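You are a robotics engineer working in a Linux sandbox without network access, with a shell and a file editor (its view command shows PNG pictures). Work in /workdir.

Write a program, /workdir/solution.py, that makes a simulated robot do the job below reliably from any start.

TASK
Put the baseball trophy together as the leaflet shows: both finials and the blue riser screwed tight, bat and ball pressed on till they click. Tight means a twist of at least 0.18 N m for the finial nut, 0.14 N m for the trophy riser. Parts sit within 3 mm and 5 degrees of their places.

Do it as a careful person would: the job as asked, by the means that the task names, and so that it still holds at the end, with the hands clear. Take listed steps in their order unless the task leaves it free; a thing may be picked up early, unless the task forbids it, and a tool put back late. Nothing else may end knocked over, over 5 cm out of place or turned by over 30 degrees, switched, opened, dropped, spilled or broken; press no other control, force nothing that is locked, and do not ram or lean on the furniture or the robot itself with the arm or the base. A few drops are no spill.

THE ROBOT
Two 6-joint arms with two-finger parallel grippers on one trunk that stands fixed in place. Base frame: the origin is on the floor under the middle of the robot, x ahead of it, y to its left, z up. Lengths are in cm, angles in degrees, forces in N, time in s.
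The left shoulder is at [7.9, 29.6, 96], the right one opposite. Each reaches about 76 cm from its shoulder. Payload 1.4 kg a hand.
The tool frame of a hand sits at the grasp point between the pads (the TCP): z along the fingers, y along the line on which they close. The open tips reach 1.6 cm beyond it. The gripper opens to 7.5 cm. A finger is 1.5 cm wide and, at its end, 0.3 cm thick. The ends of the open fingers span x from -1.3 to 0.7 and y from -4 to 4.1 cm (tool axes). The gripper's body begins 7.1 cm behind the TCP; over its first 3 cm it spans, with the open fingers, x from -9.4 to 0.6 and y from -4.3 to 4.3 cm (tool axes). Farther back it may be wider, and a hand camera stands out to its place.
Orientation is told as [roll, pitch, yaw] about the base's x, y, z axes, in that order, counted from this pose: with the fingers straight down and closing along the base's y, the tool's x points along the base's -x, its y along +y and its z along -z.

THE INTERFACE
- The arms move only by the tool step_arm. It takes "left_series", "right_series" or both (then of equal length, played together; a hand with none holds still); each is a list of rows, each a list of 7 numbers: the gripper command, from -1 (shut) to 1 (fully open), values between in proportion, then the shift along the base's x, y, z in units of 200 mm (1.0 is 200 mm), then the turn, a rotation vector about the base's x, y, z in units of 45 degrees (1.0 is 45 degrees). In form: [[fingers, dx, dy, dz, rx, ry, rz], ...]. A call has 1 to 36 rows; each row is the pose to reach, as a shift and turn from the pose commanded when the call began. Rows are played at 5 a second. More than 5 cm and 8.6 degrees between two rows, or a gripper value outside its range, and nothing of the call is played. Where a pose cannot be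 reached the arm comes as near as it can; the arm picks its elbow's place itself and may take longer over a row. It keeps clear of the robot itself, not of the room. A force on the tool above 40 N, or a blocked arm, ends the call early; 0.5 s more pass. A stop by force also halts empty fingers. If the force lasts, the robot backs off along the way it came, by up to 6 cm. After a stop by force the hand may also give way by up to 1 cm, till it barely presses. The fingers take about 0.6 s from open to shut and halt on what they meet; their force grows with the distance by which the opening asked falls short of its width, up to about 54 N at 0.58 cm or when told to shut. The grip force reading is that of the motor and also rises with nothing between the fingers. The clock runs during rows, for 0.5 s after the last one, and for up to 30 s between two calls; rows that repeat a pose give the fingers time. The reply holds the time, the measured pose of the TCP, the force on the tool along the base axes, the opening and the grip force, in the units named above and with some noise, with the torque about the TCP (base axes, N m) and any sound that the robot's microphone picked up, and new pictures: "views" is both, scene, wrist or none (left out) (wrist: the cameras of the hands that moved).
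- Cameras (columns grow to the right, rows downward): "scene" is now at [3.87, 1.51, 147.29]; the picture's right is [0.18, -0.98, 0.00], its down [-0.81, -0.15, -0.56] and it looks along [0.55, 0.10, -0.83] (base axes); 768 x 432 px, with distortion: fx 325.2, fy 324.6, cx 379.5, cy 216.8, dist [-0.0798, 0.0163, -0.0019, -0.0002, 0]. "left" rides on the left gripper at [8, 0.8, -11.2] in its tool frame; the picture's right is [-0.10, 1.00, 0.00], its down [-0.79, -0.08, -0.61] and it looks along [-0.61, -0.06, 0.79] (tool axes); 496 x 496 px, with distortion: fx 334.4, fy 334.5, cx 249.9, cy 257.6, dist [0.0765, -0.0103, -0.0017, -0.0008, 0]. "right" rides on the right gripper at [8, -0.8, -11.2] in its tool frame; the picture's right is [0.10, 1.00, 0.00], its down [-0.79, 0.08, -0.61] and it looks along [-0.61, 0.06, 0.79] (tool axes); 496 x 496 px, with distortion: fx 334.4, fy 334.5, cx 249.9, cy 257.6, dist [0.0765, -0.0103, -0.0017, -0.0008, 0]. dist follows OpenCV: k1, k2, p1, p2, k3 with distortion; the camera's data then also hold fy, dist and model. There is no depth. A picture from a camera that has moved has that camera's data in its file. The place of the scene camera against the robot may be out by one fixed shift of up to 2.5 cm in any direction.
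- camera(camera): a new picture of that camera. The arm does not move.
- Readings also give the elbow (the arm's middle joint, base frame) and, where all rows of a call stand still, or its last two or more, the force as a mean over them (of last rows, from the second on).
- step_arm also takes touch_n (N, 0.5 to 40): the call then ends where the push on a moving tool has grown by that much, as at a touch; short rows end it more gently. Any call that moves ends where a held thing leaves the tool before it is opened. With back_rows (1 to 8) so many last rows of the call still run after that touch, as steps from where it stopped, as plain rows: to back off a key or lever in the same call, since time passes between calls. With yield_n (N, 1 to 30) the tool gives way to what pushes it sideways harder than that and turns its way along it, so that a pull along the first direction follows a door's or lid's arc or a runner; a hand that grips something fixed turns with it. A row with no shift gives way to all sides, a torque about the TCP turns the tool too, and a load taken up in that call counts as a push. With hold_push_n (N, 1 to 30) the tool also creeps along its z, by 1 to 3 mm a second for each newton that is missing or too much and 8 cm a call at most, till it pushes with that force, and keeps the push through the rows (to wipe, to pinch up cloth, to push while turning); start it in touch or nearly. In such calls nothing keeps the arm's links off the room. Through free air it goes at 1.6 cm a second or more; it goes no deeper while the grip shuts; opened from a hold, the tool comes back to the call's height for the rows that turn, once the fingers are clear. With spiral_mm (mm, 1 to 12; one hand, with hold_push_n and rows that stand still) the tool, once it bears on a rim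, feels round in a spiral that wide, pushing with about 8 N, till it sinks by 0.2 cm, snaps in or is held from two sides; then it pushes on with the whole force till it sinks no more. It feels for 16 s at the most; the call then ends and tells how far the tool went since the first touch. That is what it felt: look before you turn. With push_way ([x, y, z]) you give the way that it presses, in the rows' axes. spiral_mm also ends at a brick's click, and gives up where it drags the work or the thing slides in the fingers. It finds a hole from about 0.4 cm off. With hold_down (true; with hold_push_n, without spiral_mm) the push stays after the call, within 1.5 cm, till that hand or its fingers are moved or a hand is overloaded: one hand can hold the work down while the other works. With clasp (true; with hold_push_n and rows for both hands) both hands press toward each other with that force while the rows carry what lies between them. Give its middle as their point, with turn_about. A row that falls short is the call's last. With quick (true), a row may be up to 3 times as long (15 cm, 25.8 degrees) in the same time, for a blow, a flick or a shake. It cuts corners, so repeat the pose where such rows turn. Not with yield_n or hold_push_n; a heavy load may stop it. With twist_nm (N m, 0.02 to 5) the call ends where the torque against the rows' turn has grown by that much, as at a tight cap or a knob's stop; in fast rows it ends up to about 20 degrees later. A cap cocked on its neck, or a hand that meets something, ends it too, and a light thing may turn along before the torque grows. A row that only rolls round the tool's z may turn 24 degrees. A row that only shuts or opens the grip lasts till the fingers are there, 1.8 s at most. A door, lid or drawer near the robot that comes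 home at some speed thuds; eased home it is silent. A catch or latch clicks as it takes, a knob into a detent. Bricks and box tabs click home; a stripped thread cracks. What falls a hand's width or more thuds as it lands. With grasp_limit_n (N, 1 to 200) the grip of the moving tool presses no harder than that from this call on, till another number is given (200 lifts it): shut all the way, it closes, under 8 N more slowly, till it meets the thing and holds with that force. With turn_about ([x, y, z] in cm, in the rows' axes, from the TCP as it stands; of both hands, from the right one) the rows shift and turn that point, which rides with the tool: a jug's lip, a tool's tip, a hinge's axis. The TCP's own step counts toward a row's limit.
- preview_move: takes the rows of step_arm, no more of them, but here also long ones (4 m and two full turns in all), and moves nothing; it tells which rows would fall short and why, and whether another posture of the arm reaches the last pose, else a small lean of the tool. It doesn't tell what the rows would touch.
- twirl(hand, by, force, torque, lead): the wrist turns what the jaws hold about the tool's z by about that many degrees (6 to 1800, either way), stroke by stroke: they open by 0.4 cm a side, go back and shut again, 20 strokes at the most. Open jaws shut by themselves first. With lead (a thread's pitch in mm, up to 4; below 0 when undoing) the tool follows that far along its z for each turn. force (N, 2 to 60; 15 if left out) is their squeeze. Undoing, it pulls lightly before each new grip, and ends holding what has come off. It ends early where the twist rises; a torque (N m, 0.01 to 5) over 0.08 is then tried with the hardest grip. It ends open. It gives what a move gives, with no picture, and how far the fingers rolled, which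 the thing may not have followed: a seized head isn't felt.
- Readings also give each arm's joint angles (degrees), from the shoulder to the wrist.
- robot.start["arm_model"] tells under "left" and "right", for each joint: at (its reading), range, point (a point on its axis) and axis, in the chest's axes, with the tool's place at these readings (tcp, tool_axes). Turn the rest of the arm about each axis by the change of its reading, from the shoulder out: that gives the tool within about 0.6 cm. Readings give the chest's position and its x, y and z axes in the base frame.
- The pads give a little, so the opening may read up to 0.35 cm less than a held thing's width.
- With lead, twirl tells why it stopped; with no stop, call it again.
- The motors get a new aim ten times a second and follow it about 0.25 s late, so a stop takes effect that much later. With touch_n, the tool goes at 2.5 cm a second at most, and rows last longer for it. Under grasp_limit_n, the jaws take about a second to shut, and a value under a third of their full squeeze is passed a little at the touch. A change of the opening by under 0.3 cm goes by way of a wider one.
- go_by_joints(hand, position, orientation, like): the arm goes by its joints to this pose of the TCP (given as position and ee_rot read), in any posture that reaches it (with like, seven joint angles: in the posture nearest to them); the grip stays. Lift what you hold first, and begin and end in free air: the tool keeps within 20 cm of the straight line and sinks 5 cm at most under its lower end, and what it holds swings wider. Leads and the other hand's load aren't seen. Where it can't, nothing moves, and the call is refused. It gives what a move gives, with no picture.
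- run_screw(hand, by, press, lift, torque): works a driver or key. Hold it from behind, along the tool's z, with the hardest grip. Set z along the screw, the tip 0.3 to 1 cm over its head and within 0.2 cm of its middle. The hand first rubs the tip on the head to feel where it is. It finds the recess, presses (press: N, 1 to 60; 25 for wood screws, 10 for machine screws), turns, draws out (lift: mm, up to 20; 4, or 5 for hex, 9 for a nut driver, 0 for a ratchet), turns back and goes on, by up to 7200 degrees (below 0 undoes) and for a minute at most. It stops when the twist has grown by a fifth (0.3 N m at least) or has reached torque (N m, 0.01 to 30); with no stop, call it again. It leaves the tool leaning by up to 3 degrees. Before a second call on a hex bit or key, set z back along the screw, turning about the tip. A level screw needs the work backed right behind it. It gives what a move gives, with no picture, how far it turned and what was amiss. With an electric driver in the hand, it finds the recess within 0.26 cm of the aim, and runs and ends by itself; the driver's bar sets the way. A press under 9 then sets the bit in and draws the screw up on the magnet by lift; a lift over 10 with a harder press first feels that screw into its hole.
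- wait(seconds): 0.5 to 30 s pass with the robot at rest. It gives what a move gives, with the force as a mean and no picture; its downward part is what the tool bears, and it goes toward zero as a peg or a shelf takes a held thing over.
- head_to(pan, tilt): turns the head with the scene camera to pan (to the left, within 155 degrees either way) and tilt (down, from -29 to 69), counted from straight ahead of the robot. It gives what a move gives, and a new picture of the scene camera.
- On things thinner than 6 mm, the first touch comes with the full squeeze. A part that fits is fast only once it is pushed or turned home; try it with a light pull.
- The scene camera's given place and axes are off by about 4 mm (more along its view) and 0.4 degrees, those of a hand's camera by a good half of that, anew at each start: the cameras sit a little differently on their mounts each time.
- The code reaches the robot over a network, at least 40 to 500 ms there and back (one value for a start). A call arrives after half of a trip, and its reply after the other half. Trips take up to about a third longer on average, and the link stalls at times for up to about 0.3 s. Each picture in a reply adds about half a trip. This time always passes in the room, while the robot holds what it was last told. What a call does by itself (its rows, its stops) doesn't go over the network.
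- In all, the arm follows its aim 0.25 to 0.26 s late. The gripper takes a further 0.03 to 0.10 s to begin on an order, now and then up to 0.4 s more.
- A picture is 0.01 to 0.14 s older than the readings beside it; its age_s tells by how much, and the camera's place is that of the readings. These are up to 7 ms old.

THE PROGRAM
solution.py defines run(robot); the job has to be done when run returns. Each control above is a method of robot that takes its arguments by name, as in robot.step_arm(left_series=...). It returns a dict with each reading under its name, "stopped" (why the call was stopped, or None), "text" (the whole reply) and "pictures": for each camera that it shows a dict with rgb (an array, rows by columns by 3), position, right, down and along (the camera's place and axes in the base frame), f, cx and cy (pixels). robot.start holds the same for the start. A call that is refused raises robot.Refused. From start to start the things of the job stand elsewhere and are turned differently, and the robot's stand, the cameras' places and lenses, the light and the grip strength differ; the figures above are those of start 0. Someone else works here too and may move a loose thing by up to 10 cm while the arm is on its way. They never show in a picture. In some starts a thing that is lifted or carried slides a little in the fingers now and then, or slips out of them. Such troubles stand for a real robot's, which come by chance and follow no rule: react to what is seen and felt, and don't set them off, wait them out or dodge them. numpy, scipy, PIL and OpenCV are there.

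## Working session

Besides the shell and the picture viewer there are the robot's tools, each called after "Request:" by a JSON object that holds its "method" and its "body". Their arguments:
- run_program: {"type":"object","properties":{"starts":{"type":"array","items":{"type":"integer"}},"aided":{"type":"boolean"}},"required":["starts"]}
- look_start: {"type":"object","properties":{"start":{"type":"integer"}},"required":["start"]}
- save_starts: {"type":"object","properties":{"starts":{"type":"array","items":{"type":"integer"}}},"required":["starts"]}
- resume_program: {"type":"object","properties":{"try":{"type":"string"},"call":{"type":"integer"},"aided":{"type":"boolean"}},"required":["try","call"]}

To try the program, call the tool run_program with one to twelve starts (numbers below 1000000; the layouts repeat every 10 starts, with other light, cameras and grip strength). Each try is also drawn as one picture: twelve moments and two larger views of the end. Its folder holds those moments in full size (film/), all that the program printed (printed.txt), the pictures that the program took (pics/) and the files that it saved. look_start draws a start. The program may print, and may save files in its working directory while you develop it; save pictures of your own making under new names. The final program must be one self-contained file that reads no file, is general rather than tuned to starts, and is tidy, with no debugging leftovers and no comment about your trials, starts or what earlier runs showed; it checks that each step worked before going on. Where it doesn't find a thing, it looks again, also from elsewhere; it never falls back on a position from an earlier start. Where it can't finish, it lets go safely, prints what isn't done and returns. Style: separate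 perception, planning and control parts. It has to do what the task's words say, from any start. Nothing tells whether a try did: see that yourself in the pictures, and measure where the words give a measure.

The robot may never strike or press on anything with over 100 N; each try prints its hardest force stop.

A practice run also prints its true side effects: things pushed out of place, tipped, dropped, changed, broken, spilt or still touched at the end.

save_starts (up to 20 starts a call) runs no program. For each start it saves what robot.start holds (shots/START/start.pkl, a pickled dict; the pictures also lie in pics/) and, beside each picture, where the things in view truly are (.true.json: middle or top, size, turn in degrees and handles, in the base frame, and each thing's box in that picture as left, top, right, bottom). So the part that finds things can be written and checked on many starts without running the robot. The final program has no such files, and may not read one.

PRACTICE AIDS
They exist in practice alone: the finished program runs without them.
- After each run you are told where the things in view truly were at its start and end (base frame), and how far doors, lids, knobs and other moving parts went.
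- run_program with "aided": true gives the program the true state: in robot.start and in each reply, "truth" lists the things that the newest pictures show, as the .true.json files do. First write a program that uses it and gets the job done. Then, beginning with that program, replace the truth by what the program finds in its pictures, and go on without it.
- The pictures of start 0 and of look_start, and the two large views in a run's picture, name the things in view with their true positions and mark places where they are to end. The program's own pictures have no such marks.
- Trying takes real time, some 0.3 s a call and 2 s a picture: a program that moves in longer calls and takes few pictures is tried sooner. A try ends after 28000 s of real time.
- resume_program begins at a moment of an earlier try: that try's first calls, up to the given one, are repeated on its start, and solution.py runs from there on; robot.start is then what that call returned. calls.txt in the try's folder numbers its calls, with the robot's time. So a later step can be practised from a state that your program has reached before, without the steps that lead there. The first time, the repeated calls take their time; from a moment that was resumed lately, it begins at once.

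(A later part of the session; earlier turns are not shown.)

```bash
cd /workdir; ls; ls src tools runs; wc -l src/*.py tools/*.py; cat src/a_geometry.py
```

```text
old
pics
runs
shots
solution.py
src
start0
tools
view
runs:
002_start1
003_start9
004_start3
005_start3
006_start3
007_start9
008_start7
009_start18
009_start3
010_start5
011_start5
012_start5
013_start5
014_start5
015_start5
016_start5
017_start5
018_start5
019_start5
020_start5

src:
a_geometry.py
b_perception.py
c_survey.py
e_control.py

tools:
build.py
calib.py
crop.py
dev.py
exlib.py
kin.py
mont.py
phys.py
plot.py
t1.py
t2.py
t3.py
t4.py
t5.py
t6.py
t7.py
t8.py
  354 src/a_geometry.py
  265 src/b_perception.py
   63 src/c_survey.py
  134 src/e_control.py
    4 tools/build.py
   28 tools/calib.py
   14 tools/crop.py
   46 tools/dev.py
   83 tools/exlib.py
   33 tools/kin.py
   16 tools/mont.py
  119 tools/phys.py
   14 tools/plot.py
   22 tools/t1.py
   24 tools/t2.py
   13 tools/t3.py
   15 tools/t4.py
   15 tools/t5.py
   17 tools/t6.py
   13 tools/t7.py
   14 tools/t8.py
 1306 total
"""Puts the baseball trophy together with two soft arms and three cameras.

Parts of this file: geometry, perception, planning, control, and the job itself.
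Lengths are in cm, angles in degrees, forces in N; poses are 4 x 4 matrices.
"""
import itertools

import cv2
import numpy as np
from scipy import ndimage
from scipy.linalg import block_diag
from scipy.spatial import ConvexHull
from scipy.spatial.transform import Rotation

# ======================================================================================
# Geometry: poses, the arms' kinematics, the shapes of the parts and of the hands
# ======================================================================================

UP = np.array([0.0, 0.0, 1.0])
FINGERS_DOWN = np.diag([-1.0, 1.0, -1.0])
SIDES = {"left": 1, "right": -1}


def unit(v):
    v = np.asarray(v, float)
    return v / np.maximum(np.linalg.norm(v, axis=-1, keepdims=True), 1e-9)


def turn(vector):
    """The rotation matrix of a rotation vector in degrees."""
    return Rotation.from_rotvec(np.asarray(vector, float), degrees=True).as_matrix()


def turn_of(matrix):
    return Rotation.from_matrix(matrix[:3, :3]).as_rotvec(degrees=True)


def turn_between(a, b):
    """The shortest rotation that takes direction a to direction b."""
    axis = np.cross(unit(a), unit(b))
    return turn(unit(axis) * angle_between(a, b))


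def angle_between(a, b):
    return float(np.degrees(np.arccos(np.clip(unit(a) @ unit(b), -1, 1))))


def pose(position=(0, 0, 0), rotation=None):
    result = np.eye(4)
    result[:3, 3] = position
    if rotation is not None:
        result[:3, :3] = rotation
    return result


def inverse(p):
    return pose(-p[:3, :3].T @ p[:3, 3], p[:3, :3].T)


def apply(p, points):
    return np.asarray(points, float) @ p[:3, :3].T + p[:3, 3]


def shifted(p, shift):
    return pose(p[:3, 3] + shift, p[:3, :3])


def nudged(p, step):
    """The pose shifted by step[:3] and turned about its own origin by step[3:]."""
    return pose(p[:3, 3] + step[:3], turn(step[3:]) @ p[:3, :3])


def difference(a, b):
    """The step that nudges pose b into pose a."""
    return np.r_[a[:3, 3] - b[:3, 3], turn_of(a[:3, :3] @ b[:3, :3].T)]


def flat_pose(position, yaw):
    return pose(position, turn(UP * yaw))


def heading(v):
    return float(np.degrees(np.arctan2(v[1], v[0])))


def direction(yaw):
    return np.array([np.cos(np.radians(yaw)), np.sin(np.radians(yaw)), 0.0])


def wrapped(angle, period=360.0):
    return (angle + period / 2) % period - period / 2


def hand_rotation(yaw, lean):
    """Fingers down, leaning forward by lean, with the camera looking toward yaw."""
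    return turn(UP * yaw) @ turn([0, -lean, 0]) @ FINGERS_DOWN


class Kinematics:
    """One arm: yaw, shoulder, elbow, wrist pitch, wrist yaw, roll."""

    UPPER, FORE, FORE_RISE, WRIST, HAND, HAND_OFFSET, SHOULDER = 26.4, 24.5, 6.0, 7.4, 16.63, 4.4, 2.0
    LOW = np.array([-148.0, -88, 2, -88, 2, -118])
    HIGH = np.array([173.0, 118, 175, 88, 178, 118])
    STRETCHED = 14.0

    def __init__(self, side):
        self.sign = SIDES[side]
        self.root = np.array([6.0, 30.0 * self.sign, 96.0])

    def links(self, q):
        """Elbow, wrist pitch point, wrist yaw point and the tool's pose."""
        yaw, shoulder, elbow, pitch, side, roll = np.radians(q)
        out = np.array([np.cos(yaw), -self.sign * np.sin(yaw), 0])
        across = np.array([-out[1], out[0], 0])

        def along(angle):
            return out * np.sin(angle) + UP * np.cos(angle)

        fore, hand = shoulder + elbow, shoulder + elbow + pitch
        at_elbow = self.root + self.SHOULDER * out + self.UPPER * along(shoulder)
        at_pitch = at_elbow + self.FORE * along(fore) + self.FORE_RISE * along(fore - np.pi / 2)
        at_yaw = at_pitch + self.WRIST * along(hand)
        z = along(hand) * np.sin(side) - across * self.sign * np.cos(side)
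        x0 = along(hand + np.pi / 2)
        x = x0 * np.cos(roll) - self.sign * np.cross(z, x0) * np.sin(roll)
        tool = pose(at_yaw + self.HAND * z + self.HAND_OFFSET * x, np.array([x, np.cross(z, x), z]).T)
        return at_elbow, at_pitch, at_yaw, tool

    def forward(self, q):
        return self.links(q)[3]

    def joints(self, tool):
        """Joint angles for a pose of the tool, or None where it is too far."""
        x, z = tool[:3, 0], tool[:3, 2]
        at_yaw = tool[:3, 3] - self.HAND * z - self.HAND_OFFSET * x - self.root
        yaw = np.arctan2(at_yaw[1], at_yaw[0])
        out = np.array([np.cos(yaw), np.sin(yaw), 0])
        across = np.array([-out[1], out[0], 0])
        hand = np.arctan2(z @ out, z[2]) % (2 * np.pi)
        reach = at_yaw @ out - self.SHOULDER - self.WRIST * np.sin(hand)
        rise = at_yaw[2] - self.WRIST * np.cos(hand)
        fore = np.hypot(self.FORE, self.FORE_RISE)
        cosine = (reach ** 2 + rise ** 2 - self.UPPER ** 2 - fore ** 2) / (2 * self.UPPER * fore)
        if abs(cosine) > 1:
            return None
        bend = np.arccos(cosine)
        shoulder = np.arctan2(reach, rise) - np.arctan2(fore * np.sin(bend), self.UPPER + fore * cosine)
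        elbow = bend + np.arctan2(self.FORE_RISE, self.FORE)
        x0 = out * np.cos(hand) - UP * np.sin(hand)
        roll = np.arctan2(x0 @ np.cross(x, z), x0 @ x)
        side = np.pi / 2 + self.sign * np.arcsin(np.clip(z @ across, -1, 1))
        return np.degrees([-self.sign * yaw, shoulder, elbow, hand - shoulder - elbow, side, -self.sign * roll])

    def margin(self, tool):
        """Degrees left to the nearest end of a joint; below zero the pose can't be reached."""
        q = self.joints(tool)
        if q is None:
            return -90.0
        return float(min((q - self.LOW).min(), (self.HIGH - q).min(), (q[2] - self.STRETCHED) / 2.5))

    def jacobian(self, q):
        """cm and degrees of the tool for a degree of each joint."""
        here = self.forward(q)
        return np.array([difference(self.forward(q + step), here) for step in np.eye(6) * 0.01]).T * 100

    def bearing(self, point):
        return heading(np.asarray(point) - self.root)

    def distance(self, point):
        return float(np.linalg.norm((np.asarray(point) - self.root)[:2]))


def edge_set(points, tangents, outward, material, outline, weight):
    """Samples on edges. outline tells that what lies outward is background."""
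    n = len(points)
    return dict(point=points, tangent=np.broadcast_to(tangents, (n, 3)), outward=np.broadcast_to(outward, (n, 3)),
                material=np.full(n, material), outline=np.broadcast_to(outline, n), weight=np.full(n, float(weight)))


def joined(sets):
    return {key: np.concatenate([s[key] for s in sets]) for key in sets[0]}


def chosen(samples, keep):
    return {key: value[keep] for key, value in samples.items()}


GOLD, RED, BLUE, WHITE, DARK, STEEL, HOLE = range(7)


class Lathe:
    """A turned solid. Its profile lists (radius, height, material of the band above)."""

    def __init__(self, profile, at=(0, 0), faceted=False, trust=1.0):
        self.r, self.z = (np.array([p[i] for p in profile], float) for i in (0, 1))
        self.material = [p[2] for p in profile]
        self.at = np.array([at[0], at[1], 0.0])
        self.faceted, self.trust = faceted, trust
        self.normals = unit(np.c_[np.diff(self.z), -np.diff(self.r)])

    def edges(self, eye, spacing):
        eye = eye - self.at
        rho, azimuth = max(np.hypot(eye[0], eye[1]), 1e-6), np.arctan2(eye[1], eye[0])
        sets = []
        for i, (nr, nz) in enumerate(self.normals):
            if abs(nr) < 0.2:
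                continue
            cosine = (nr * self.r[i] + nz * (self.z[i] - eye[2])) / (nr * rho)
            if abs(cosine) >= 1:
                continue
            dr, dz = self.r[i + 1] - self.r[i], self.z[i + 1] - self.z[i]
            count = max(1, int(np.hypot(dr, dz) / spacing))
            share = (np.arange(count)[:, None] + 0.5) / count
            for angle in azimuth + np.arccos(cosine) * np.array([1, -1]):
                out = np.array([np.cos(angle), np.sin(angle), 0])
                points = self.at + (self.r[i] + dr * share) * out + (self.z[i] + dz * share) * UP
                sets.append(edge_set(points, dr * out + dz * UP, nr * out + nz * UP, self.material[i], True,
                                     self.trust * (0.3 if self.faceted and i == 1 else 1)))
        for i in range(1, len(self.normals)):
            (r0, z0), (r1, z1) = below, above = self.normals[i - 1], self.normals[i]
            count = max(8, int(2 * np.pi * self.r[i] / spacing))
            angles = azimuth + (np.arange(count) + 0.5) * 2 * np.pi / count
            out = np.c_[np.cos(angles), np.sin(angles), np.zeros(count)]
            radial, rise = out @ eye - self.r[i], eye[2] - self.z[i]
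            faces_below, faces_above = r0 * radial + z0 * rise > 0, r1 * radial + z1 * rise > 0
            convex = r0 * z1 - z0 * r1 > 0
            outline = (faces_below != faces_above) & convex
            crease = faces_below & faces_above & (self.material[i - 1] != self.material[i])
            keep = outline | crease
            if keep.any():
                out, mean = out[keep], below + above
                material = self.material[i] if faces_above[keep].mean() > 0.5 else self.material[i - 1]
                sets.append(edge_set(self.at + self.r[i] * out + self.z[i] * UP, np.cross(UP, out),
                                     mean[0] * out + mean[1] * UP, material, outline[keep],
                                     self.trust * (0.3 if self.faceted and i <= 2 else 1)))
        return sets

    def hides(self, eye, points):
        ray, eye = points - eye, eye - self.at
        flat = np.maximum((ray[:, :2] ** 2).sum(1), 1e-9)
        nearest = -(ray[:, :2] @ eye[:2]) / flat
        gap = self.r.max() ** 2 - ((eye[:2] + nearest[:, None] * ray[:, :2]) ** 2).sum(1)
        half = np.sqrt(np.maximum(gap, 0) / flat)
        rise = np.where(abs(ray[:, 2]) < 1e-9, 1e-9, ray[:, 2])
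        ends = np.sort([(self.z[0] - eye[2]) / rise, (self.z[-1] - eye[2]) / rise], axis=0)
        first = np.maximum(np.maximum(nearest - half, ends[0]), 0)
        last = np.minimum(np.minimum(nearest + half, ends[1]), 1)
        share = first[:, None] + (last - first)[:, None] * (np.arange(14) + 0.5) / 14
        inside = eye + share[..., None] * ray[:, None]
        radius = np.interp(inside[..., 2], self.z + np.arange(len(self.z)) * 1e-6, self.r)
        deep = np.hypot(inside[..., 0], inside[..., 1]) < radius - 0.03
        return (gap > 0) & (last - first > 0.004) & deep.any(1)

    def pieces(self):
        """Convex pieces as point sets, with their materials."""
        angles = np.arange(16) * np.pi / 8
        ring = np.c_[np.cos(angles), np.sin(angles), np.zeros(16)]
        return [(np.vstack([self.at + self.r[k] * ring + self.z[k] * UP for k in (i, i + 1)]), self.material[i])
                for i in range(len(self.normals)) if self.z[i + 1] > self.z[i]]

    def clearance(self, points):
        local = points - self.at
        radius = np.hypot(local[:, 0], local[:, 1]) - self.r.max()
        height = np.maximum(self.z[0] - local[:, 2], local[:, 2] - self.z[-1])
        return np.hypot(np.maximum(radius, 0), np.maximum(height, 0)) + np.minimum(np.maximum(radius, height), 0)


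class Block:
    """A box that begins foot above its frame's origin, with round holes in its top."""

    def __init__(self, size, material, foot=0.0, holes=(), rounding=0.0):
        self.half = np.array(size, float) / 2
        self.middle = UP * (foot + self.half[2])
        self.material, self.holes, self.rounding = material, holes, rounding

    def edges(self, eye, spacing):
        sets, axes, local, core = [], np.eye(3), eye - self.middle, self.half - self.rounding
        for along, a, b in ((0, 1, 2), (1, 0, 2), (2, 0, 1)):
            count = max(2, int(2 * self.half[along] / spacing))
            run = ((np.arange(count)[:, None] + 0.5) / count * 2 - 1) * (core[along] - 0.1) * axes[along]
            for sa, sb in itertools.product((1, -1), repeat=2):
                facing = int(sa * local[a] > self.half[a]) + int(sb * local[b] > self.half[b])
                if facing:
                    corner = sa * core[a] * axes[a] + sb * core[b] * axes[b]
                    out = unit(sa * axes[a] + sb * axes[b])
                    if facing == 1:
                        side = unit(np.cross(axes[along], local - corner))
                        out = side * np.sign(side @ out)
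                    sets.append(edge_set(self.middle + corner + run + self.rounding * out, axes[along], out,
                                         self.material, facing == 1, 0.35 if facing == 2 or (b, sb) == (2, -1) else 1))
        angles = np.arange(12) * np.pi / 6
        out = np.c_[np.cos(angles), np.sin(angles), np.zeros(12)]
        for x, radius in self.holes if local[2] > self.half[2] else ():
            sets.append(edge_set(self.middle + [x, 0, self.half[2]] + radius * out, np.cross(UP, out), out, HOLE, False, 1.0))
        return sets

    def hides(self, eye, points):
        ray = points - eye
        ray = np.where(abs(ray) < 1e-9, 1e-9, ray)
        core = self.half - 0.03 - 0.3 * self.rounding
        ends = np.sort([(self.middle + s * core - eye) / ray for s in (1, -1)], axis=0)
        return np.maximum(ends[0].max(1), 0) < np.minimum(ends[1].min(1), 1)

    def pieces(self):
        return [(self.middle + self.half * np.array(list(itertools.product((1, -1), repeat=3))), self.material)]

    def clearance(self, points):
        beyond = abs(points - self.middle) - self.half
        return np.linalg.norm(np.maximum(beyond, 0), axis=1) + np.minimum(beyond.max(1), 0)


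def turned(material, *profile, **options):
    """A Lathe of one material, shut at both ends."""
    points = [(0, profile[0][1]), *profile, (0, profile[-1][1])]
    return Lathe([(r, z, material) for r, z in points], **options)


def peg(foot, height):
    return turned(STEEL, (0.28, foot), (0.28, foot + height - 0.1), (0.18, foot + height), trust=0.5)


BASE_HEIGHT, ROD_X, ROD_TOP, PEG_HEIGHT = 3.2, 5.8, 13.9, 0.8
COLUMN_HEIGHT, SLAB_HEIGHT, STUD_HEIGHT, RISER_HEIGHT = 8.0, 1.3, 1.27, 3.56
BALL_RADIUS, BALL_MIDDLE = 2.4, 3.4

SHAPES = {
    "base": [Block((18, 8.5, BASE_HEIGHT - 0.2), DARK, foot=0.2, rounding=0.15), peg(BASE_HEIGHT, PEG_HEIGHT),
             *[turned(STEEL, (0.26, BASE_HEIGHT), (0.26, ROD_TOP - 1.5), (0.29, ROD_TOP - 1.45), (0.29, ROD_TOP - 0.15),
                      (0.17, ROD_TOP), at=(x, 0)) for x in (ROD_X, -ROD_X)]],
    "bat": [turned(GOLD, (1.4, 0), (1.4, 1.03), (0.6, 1.2), (0.6, 1.49), (0.32, 1.64), (0.34, 3.2), (0.66, 5.25),
                   (0.71, 6.85), (0.4, 7.2))],
    "column": [Lathe([(0, 0, GOLD), (1.7, 0, GOLD), (1.7, 0.55, GOLD), (1.58, 0.55, RED), (1.58, 7.45, GOLD),
                      (1.7, 7.45, GOLD), (1.7, COLUMN_HEIGHT, GOLD), (0.365, COLUMN_HEIGHT, HOLE),
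                      (0, COLUMN_HEIGHT, HOLE)])],
    "slab": [Block((16, 5.2, SLAB_HEIGHT), WHITE, holes=((ROD_X, 0.4), (-ROD_X, 0.4)), rounding=0.02),
             peg(SLAB_HEIGHT, STUD_HEIGHT)],
    "finial": [turned(GOLD, (1.29, 0), (1.29, 1.5), (0.53, 1.78), (0.865, 2.365), (0.62, 2.9), (0.1, 3.46),
                      faceted=True)],
    "riser": [turned(BLUE, (1.78, 0), (1.78, 1.49), (1.04, 2.06), (1.04, 2.84), (1.5, 3.48), (1.5, RISER_HEIGHT),
                     faceted=True),
              peg(RISER_HEIGHT, PEG_HEIGHT)],
    "ball": [turned(GOLD, (1.39, 0), (1.39, 1.4), *[(BALL_RADIUS * np.cos(a), BALL_MIDDLE + BALL_RADIUS * np.sin(a))
                                                    for a in np.radians(np.arange(-54, 90, 9))])],
}

FINGER = np.array([[0.5, 0, 1.6], [-1.1, 0, 1.7], [-2.5, 0, 0], [-5.8, 0, -4.3], [-5.8, 0, -7.1], [0.7, 0, -7.1],
                   [0.5, 0.3, 1.6], [-1.1, 0.3, 1.7], [0.7, 0.95, -1.0], [0.7, 2.5, -5.4], [0.7, 2.5, -7.1],
                   [-5.8, 2.5, -5.4], [-5.8, 2.5, -7.1]])
PALM = np.array(list(itertools.product((0.7, -9.4), (-4.4, 4.4), (-6.3, -10.5))))


def finger_corners(opening):
    return [(FINGER + [0, opening / 2, 0]) * [1, s, 1] for s in (1, -1)]
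```

```bash
cd /workdir; cat src/b_perception.py src/c_survey.py
```

```text
# ======================================================================================
# Perception: pictures, and fitting the shapes of the parts to their edges
# ======================================================================================

def ramp(value, low, high):
    return np.clip((value - low) / (high - low), 0, 1)


def sample(image, pixels):
    """Bilinear samples of an image at pixels (rows of an array, columns, x and y)."""
    pixels = pixels.astype(np.float32)
    return cv2.remap(image, pixels[..., 0], pixels[..., 1], cv2.INTER_LINEAR, borderMode=cv2.BORDER_REPLICATE)


class View:
    """A picture with its camera. tool and opening are those of the hand that carries it."""

    def __init__(self, picture, tool=None, opening=None):
        axes = np.array([picture["right"], picture["down"], picture["along"]], float).T
        self.pose = pose(picture["position"], Rotation.from_matrix(axes).as_matrix())
        self.focal = np.array([picture["f"], picture.get("fy", picture["f"])])
        self.centre = np.array([picture["cx"], picture["cy"]])
        self.distortion = np.array(picture.get("dist", np.zeros(5)), float)
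        self.rgb = np.asarray(picture["rgb"], np.float32)
        self.size = np.array(self.rgb.shape[1::-1])
        self.mount = None if tool is None else inverse(tool) @ self.pose
        self.opening = opening
        self.hand = self._hand_mask()
        self.likeness = self._likeness()

    def tool(self):
        return self.pose @ inverse(self.mount)

    def project(self, points):
        local = (points - self.pose[:3, 3]) @ self.pose[:3, :3]
        flat = np.clip(local[..., :2] / np.maximum(local[..., 2:], 0.2), -1.6, 1.6)
        x, y = flat[..., 0], flat[..., 1]
        k1, k2, p1, p2, k3 = self.distortion
        r2 = np.minimum(x * x + y * y, 2.4)
        gain = 1 + r2 * (k1 + r2 * (k2 + r2 * k3))
        bent = np.stack([x * gain + 2 * p1 * x * y + p2 * (r2 + 2 * x * x),
                         y * gain + p1 * (r2 + 2 * y * y) + 2 * p2 * x * y], -1)
        return bent * self.focal + self.centre

    def rays(self, pixels):
        matrix = np.array([[self.focal[0], 0, self.centre[0]], [0, self.focal[1], self.centre[1]], [0, 0, 1]])
        flat = cv2.undistortPoints(np.asarray(pixels, float).reshape(-1, 1, 2), matrix, self.distortion)[:, 0]
        return unit(np.c_[flat, np.ones(len(flat))] @ self.pose[:3, :3].T)

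    def on_plane(self, pixels, height):
        rays = self.rays(pixels)
        return self.pose[:3, 3] + rays * ((height - self.pose[2, 3]) / np.minimum(rays[:, 2:], -1e-3))

    def shows(self, pixels, border=3):
        return ((pixels > border) & (pixels < self.size - 1 - border)).all(-1)

    def fill(self, mask, points, value=1):
        hull = cv2.convexHull(np.round(self.project(points) * 8).astype(np.int32))
        cv2.fillConvexPoly(mask, hull, value, shift=3)

    def _hand_mask(self):
        """The pixels that the camera's own hand covers."""
        mask = np.zeros(self.rgb.shape[:2], np.uint8)
        if self.mount is not None:
            for corners in (*finger_corners(self.opening), PALM):
                self.fill(mask, apply(self.tool(), corners))
        return mask

    def _likeness(self):
        """For each material, an image that is high where the picture looks like it."""
        soft = cv2.GaussianBlur(self.rgb, (0, 0), 0.7)
        log = np.log(soft + 6)
        warm, yellow = log[..., 0] - log[..., 1], log[..., 1] - log[..., 2]
        light = np.log(soft.mean(2) + 6)
        plain = (abs(warm - 0.1) < 0.2) & (abs(yellow - 0.1) < 0.25) & (light > np.log(50)) & (self.hand == 0)
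        if plain.sum() > 2000:
            warm, yellow = warm - np.median(warm[plain]), yellow - np.median(yellow[plain])
        self.warm, self.yellow, self.light = warm, yellow, light
        kernel = cv2.getStructuringElement(cv2.MORPH_ELLIPSE, (5, 5))
        return {GOLD: ramp(yellow, 0.2, 0.7) * ramp(yellow - warm, -0.1, 0.25),
                RED: ramp(warm - np.maximum(yellow, 0), 0.3, 0.8),
                BLUE: ramp(-warm - yellow, 0.45, 1.0),
                WHITE: 2.0 * cv2.morphologyEx(light, cv2.MORPH_CLOSE, kernel) - 2 * abs(yellow),
                DARK: -1.6 * cv2.morphologyEx(light, cv2.MORPH_OPEN, kernel) - 2 * abs(warm + yellow + 0.2)}


class Body:
    """A part with its pose. Its origin is the middle of its underside."""

    def __init__(self, kind, where):
        self.kind, self.pose, self.solids = kind, where, SHAPES[kind]

    @property
    def position(self):
        return self.pose[:3, 3]

    def edges(self, eye, spacing):
        local = apply(inverse(self.pose), eye)
        samples = joined([s for solid in self.solids for s in solid.edges(local, spacing)])
        samples["point"] = apply(self.pose, samples["point"])
        for key in ("tangent", "outward"):
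            samples[key] = unit(samples[key]) @ self.pose[:3, :3].T
        return samples

    def hides(self, eye, points):
        back = inverse(self.pose)
        return np.any([solid.hides(apply(back, eye), apply(back, points)) for solid in self.solids], axis=0)

    def pieces(self):
        return [(apply(self.pose, points), material) for solid in self.solids for points, material in solid.pieces()]

    def clearance(self, points):
        local = apply(inverse(self.pose), points)
        return np.min([solid.clearance(local) for solid in self.solids], axis=0)


class Hull:
    """A convex piece of a hand that may hide parts from a camera."""

    def __init__(self, corners):
        self.planes = ConvexHull(corners).equations

    def hides(self, eye, points):
        slope = (points - eye) @ self.planes[:, :3].T
        share = -(self.planes[:, :3] @ eye + self.planes[:, 3]) / np.where(abs(slope) < 1e-9, 1e-9, slope)
        first = np.where(slope < 0, share, 0).max(1)
        last = np.where(slope > 0, share, 1).min(1)
        return np.maximum(first, 0) < np.minimum(last, 0.995)


def hand_hulls(tool, opening):
    return [Hull(apply(tool, corners)) for corners in (*finger_corners(opening), PALM)]


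def seen_edges(view, body, screens, pixel_spacing=3.5):
    """The samples of a body's edges that the view shows, with their pixels and normals."""
    eye = view.pose[:3, 3]
    spacing = pixel_spacing * max(np.linalg.norm(body.position + body.pose[:3, 2] * 2 - eye), 8) / view.focal[0]
    samples = body.edges(eye, spacing)
    point = samples["point"]
    pixel = view.project(point)
    samples = chosen(dict(samples, pixel=pixel), view.shows(pixel) & ((point - eye) @ view.pose[:3, 2] > 2))
    probe = samples["point"] + 0.04 * samples["outward"] + 0.05 * unit(eye - samples["point"])
    hidden = np.zeros(len(probe), bool)
    for screen in screens:
        hidden |= screen.hides(eye, probe)
    samples = chosen(samples, ~hidden)
    point, pixel = samples["point"], samples["pixel"]
    along = unit(view.project(point + 0.01 * samples["tangent"]) - pixel)
    normal = np.c_[along[:, 1], -along[:, 0]]
    outward = ((view.project(point + 0.01 * samples["outward"]) - pixel) * normal).sum(1)
    samples["normal"] = normal * np.where(outward < 0, -1, 1)[:, None]
    return samples


def edge_candidates(view, samples, reach, keep=4):
    """Offsets along the normals where the picture has an edge, and how well each suits its sample."""
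    offsets = np.arange(-reach - 3, reach + 3.01, 0.5)
    normal, pixel = samples["normal"], samples["pixel"]
    line = pixel[:, None] + offsets[:, None] * normal[:, None]
    along = np.c_[-normal[:, 1], normal[:, 0]][:, None]
    colours = sum(sample(view.rgb, line + k * along) for k in (-1.2, 0, 1.2)) / 3
    slope = np.linalg.norm(ndimage.gaussian_filter1d(colours, 1.3, axis=1, order=1, mode="nearest"), axis=2) * 2
    level = ndimage.uniform_filter1d(colours.mean(2), 7, axis=1)
    suit = ramp(slope / (level + 25), 0.02, 0.17)
    for material, image in view.likeness.items():
        rows = (samples["material"] == material) & samples["outline"]
        if rows.any():
            likeness = sample(image, line[rows])
            drop = np.roll(likeness, 4, axis=1) - np.roll(likeness, -4, axis=1)
            suit[rows] *= 0.12 + 0.88 * ramp(drop, 0, 0.5)
    before, after = np.roll(slope, 1, axis=1), np.roll(slope, -1, axis=1)
    suit *= (slope >= before) & (slope > after) & (abs(offsets) <= reach)
    fine = offsets + 0.25 * (before - after) / np.minimum(before - 2 * slope + after, -1e-6)
    best = np.argsort(-suit * np.exp(-0.5 * (offsets / reach) ** 2), axis=1)[:, :keep]
    return np.take_along_axis(np.clip(fine, -reach - 1, reach + 1), best, 1), np.take_along_axis(suit, best, 1)


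class Unknown:
    """Poses that move together in a fit, with how far they may lie from where they began."""

    def __init__(self, members, spread, axes=None, origin=None):
        self.members = members
        self.frame = pose(members[0].pose[:3, 3] if origin is None else origin)
        self.begin = self.frame.copy()
        both = np.kron(np.eye(2), np.eye(3) if axes is None else axes)
        self.covariance = both @ np.diag(np.asarray(spread, float) ** 2) @ both.T
        self.stiffness = np.linalg.inv(self.covariance)

    def move(self, step):
        frame = nudged(self.frame, step)
        for member in self.members:
            member.pose = frame @ inverse(self.frame) @ member.pose
        self.frame = frame


def fit(views, bodies, unknowns, reaches=(12, 7, 4, 2.5, 2), screens=()):
    """Moves the unknowns (cameras and bodies) till the bodies' edges lie on those of the pictures.

    Returns, for each view and body, the share of edge samples that the picture bears out and their number.
    """
    support = {}
    for reach in reaches:
        hulls = [hull for view in views if view.mount is not None for hull in hand_hulls(view.tool(), view.opening)]
        rows, candidates, suits, weights, spans = [], [], [], [], []
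        for view, body in itertools.product(views, bodies):
            samples = seen_edges(view, body, [*bodies, *hulls, *screens])
            count = len(samples["pixel"])
            support[view, body] = (0.0, count)
            if count < 4:
                continue
            point = samples["point"]
            pull = np.stack([((view.project(point + 0.01 * axis) - samples["pixel"]) * samples["normal"]).sum(1)
                             for axis in np.eye(3)], 1) * 100
            row = np.zeros((count, 6 * len(unknowns)))
            for k, unknown in enumerate(unknowns):
                sign = (body in unknown.members) - (view in unknown.members)
                row[:, 6 * k:6 * k + 6] = sign * np.c_[pull, np.radians(np.cross(point - unknown.frame[:3, 3], pull))]
            offsets, suit = edge_candidates(view, samples, reach)
            spans.append((view, body, sum(map(len, rows)), count))
            rows.append(row), candidates.append(offsets), suits.append(suit), weights.append(samples["weight"])
        if not rows:
            break
        rows, candidates, suits, weights = map(np.concatenate, (rows, candidates, suits, weights))
        stiffness = block_diag(*[unknown.stiffness for unknown in unknowns])
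        strayed = np.concatenate([difference(unknown.frame, unknown.begin) for unknown in unknowns])
        step = np.zeros(rows.shape[1])
        for width in np.geomspace(reach * 0.6, max(reach * 0.25, 0.6), 6):
            miss = candidates - (rows @ step)[:, None]
            match = suits * np.exp(-0.5 * (miss / width) ** 2)
            share = match / (match.sum(1, keepdims=True) + 0.25)
            weight = weights * share.sum(1) / (width + 0.6) ** 2
            target = (share * candidates).sum(1) / np.maximum(share.sum(1), 1e-9)
            covariance = np.linalg.inv(rows.T @ (rows * weight[:, None]) + stiffness)
            step = covariance @ (rows.T @ (weight * target) - stiffness @ strayed)
        for k, unknown in enumerate(unknowns):
            own = slice(6 * k, 6 * k + 6)
            unknown.move(step[own])
            unknown.covariance = covariance[own, own]
        borne = ramp((suits * (abs(candidates - (rows @ step)[:, None]) < 1.3)).max(1), 0.05, 0.4)
        for view, body, first, count in spans:
            part = slice(first, first + count)
            support[view, body] = (float(np.average(borne[part], weights=weights[part])), count)
    return support


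def outline_shifts(view, bodies, screens, reach, count=3):
    """The likeliest shifts, in pixels, that lay the bodies' outlines on the picture's."""
    samples = joined([seen_edges(view, body, screens, 5.0) for body in bodies])
    steps = np.arange(-reach, reach + 0.1, 2.0)
    shifts = np.stack(np.meshgrid(steps, steps), -1).reshape(-1, 2)
    score = np.zeros(len(shifts))
    for material, image in view.likeness.items():
        rows = (samples["material"] == material) & samples["outline"]
        if rows.any():
            image = cv2.GaussianBlur(image, (0, 0), 1.5)
            pixels, normal = samples["pixel"][rows][:, None] + shifts, samples["normal"][rows][:, None]
            drop = sample(image, pixels - 3 * normal) - sample(image, pixels + 3 * normal)
            free = sample(view.hand, pixels) == 0
            score += (np.clip(drop, -0.1, 0.6) * free).sum(0)
    score = score.reshape(len(steps), -1)
    peaks = np.flatnonzero(score == ndimage.maximum_filter(score, 5))
    return shifts[peaks[np.argsort(-score.flat[peaks])[:count]]]


class Calibration:
    """A Kalman filter for what the readings don't tell: the joints' offsets, the cameras' seats, the table's height
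    and the place of the trophy's base, which every camera measures itself against."""

    OFFSETS = {"left": slice(0, 6), "right": slice(6, 12)}
    SEATS = {"left": slice(12, 18), "right": slice(18, 24), "scene": slice(24, 30)}
    TABLE, BASE = 30, slice(31, 34)

    def __init__(self, table):
        self.state = np.zeros(34)
        self.state[self.TABLE] = table
        arm, seat = [0.8, 0.8, 0.8, 2.5, 2.5, 2.5], [0.15] * 3 + [0.2] * 3
        self.covariance = np.diag(np.r_[arm, arm, seat, seat, [1.3] * 3, [0.4] * 3, 4.0, 5, 5, 20] ** 2)

    def offsets(self, side):
        return self.state[self.OFFSETS[side]]

    def table(self):
        return float(self.state[self.TABLE])

    def base(self, state=None):
        state = self.state if state is None else state
        x, y, yaw = state[self.BASE]
        return flat_pose([x, y, state[self.TABLE]], yaw)

    def loosen_base(self, shift, yaw, where=None):
        if where is not None:
            self.state[self.BASE] = *where[:2, 3], heading(where[:, 0])
        self.covariance[self.BASE, self.BASE] += np.diag([shift, shift, yaw]) ** 2

    def _camera(self, source, state):
        name, joints, given = source
        if name == "scene":
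            return nudged(given, state[self.SEATS[name]])
        return Kinematics(name).forward(joints + state[self.OFFSETS[name]]) @ nudged(given, state[self.SEATS[name]])

    def place(self, view, name, joints=None):
        """Puts a new view's camera where it is believed to be."""
        view.source = (name, joints, view.pose if view.mount is None else view.mount)
        self.replace(view)

    def replace(self, view):
        name, _, given = view.source
        view.pose = self._camera(view.source, self.state)
        if view.mount is not None:
            view.mount = nudged(given, self.state[self.SEATS[name]])

    def learn(self, view, camera):
        """Takes in a view whose camera, an Unknown, has been fitted to the base. Returns how odd the fit is."""
        def miss(state):
            believed = self.base() @ inverse(self.base(state)) @ self._camera(view.source, state)
            return difference(camera.frame, believed @ inverse(view.pose) @ camera.frame)

        now = miss(self.state)
        slope = np.array([now - miss(self.state + step) for step in np.eye(len(self.state)) * 0.01]).T * 100
        noise = 6 * camera.covariance + np.diag([0.1] * 3 + [0.2] * 3) ** 2
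        spread = slope @ self.covariance @ slope.T + noise
        gain = self.covariance @ slope.T @ np.linalg.inv(spread)
        self.state = self.state + gain @ now
        self.covariance = self.covariance - gain @ spread @ gain.T
        return float(now @ np.linalg.solve(spread, now))
```

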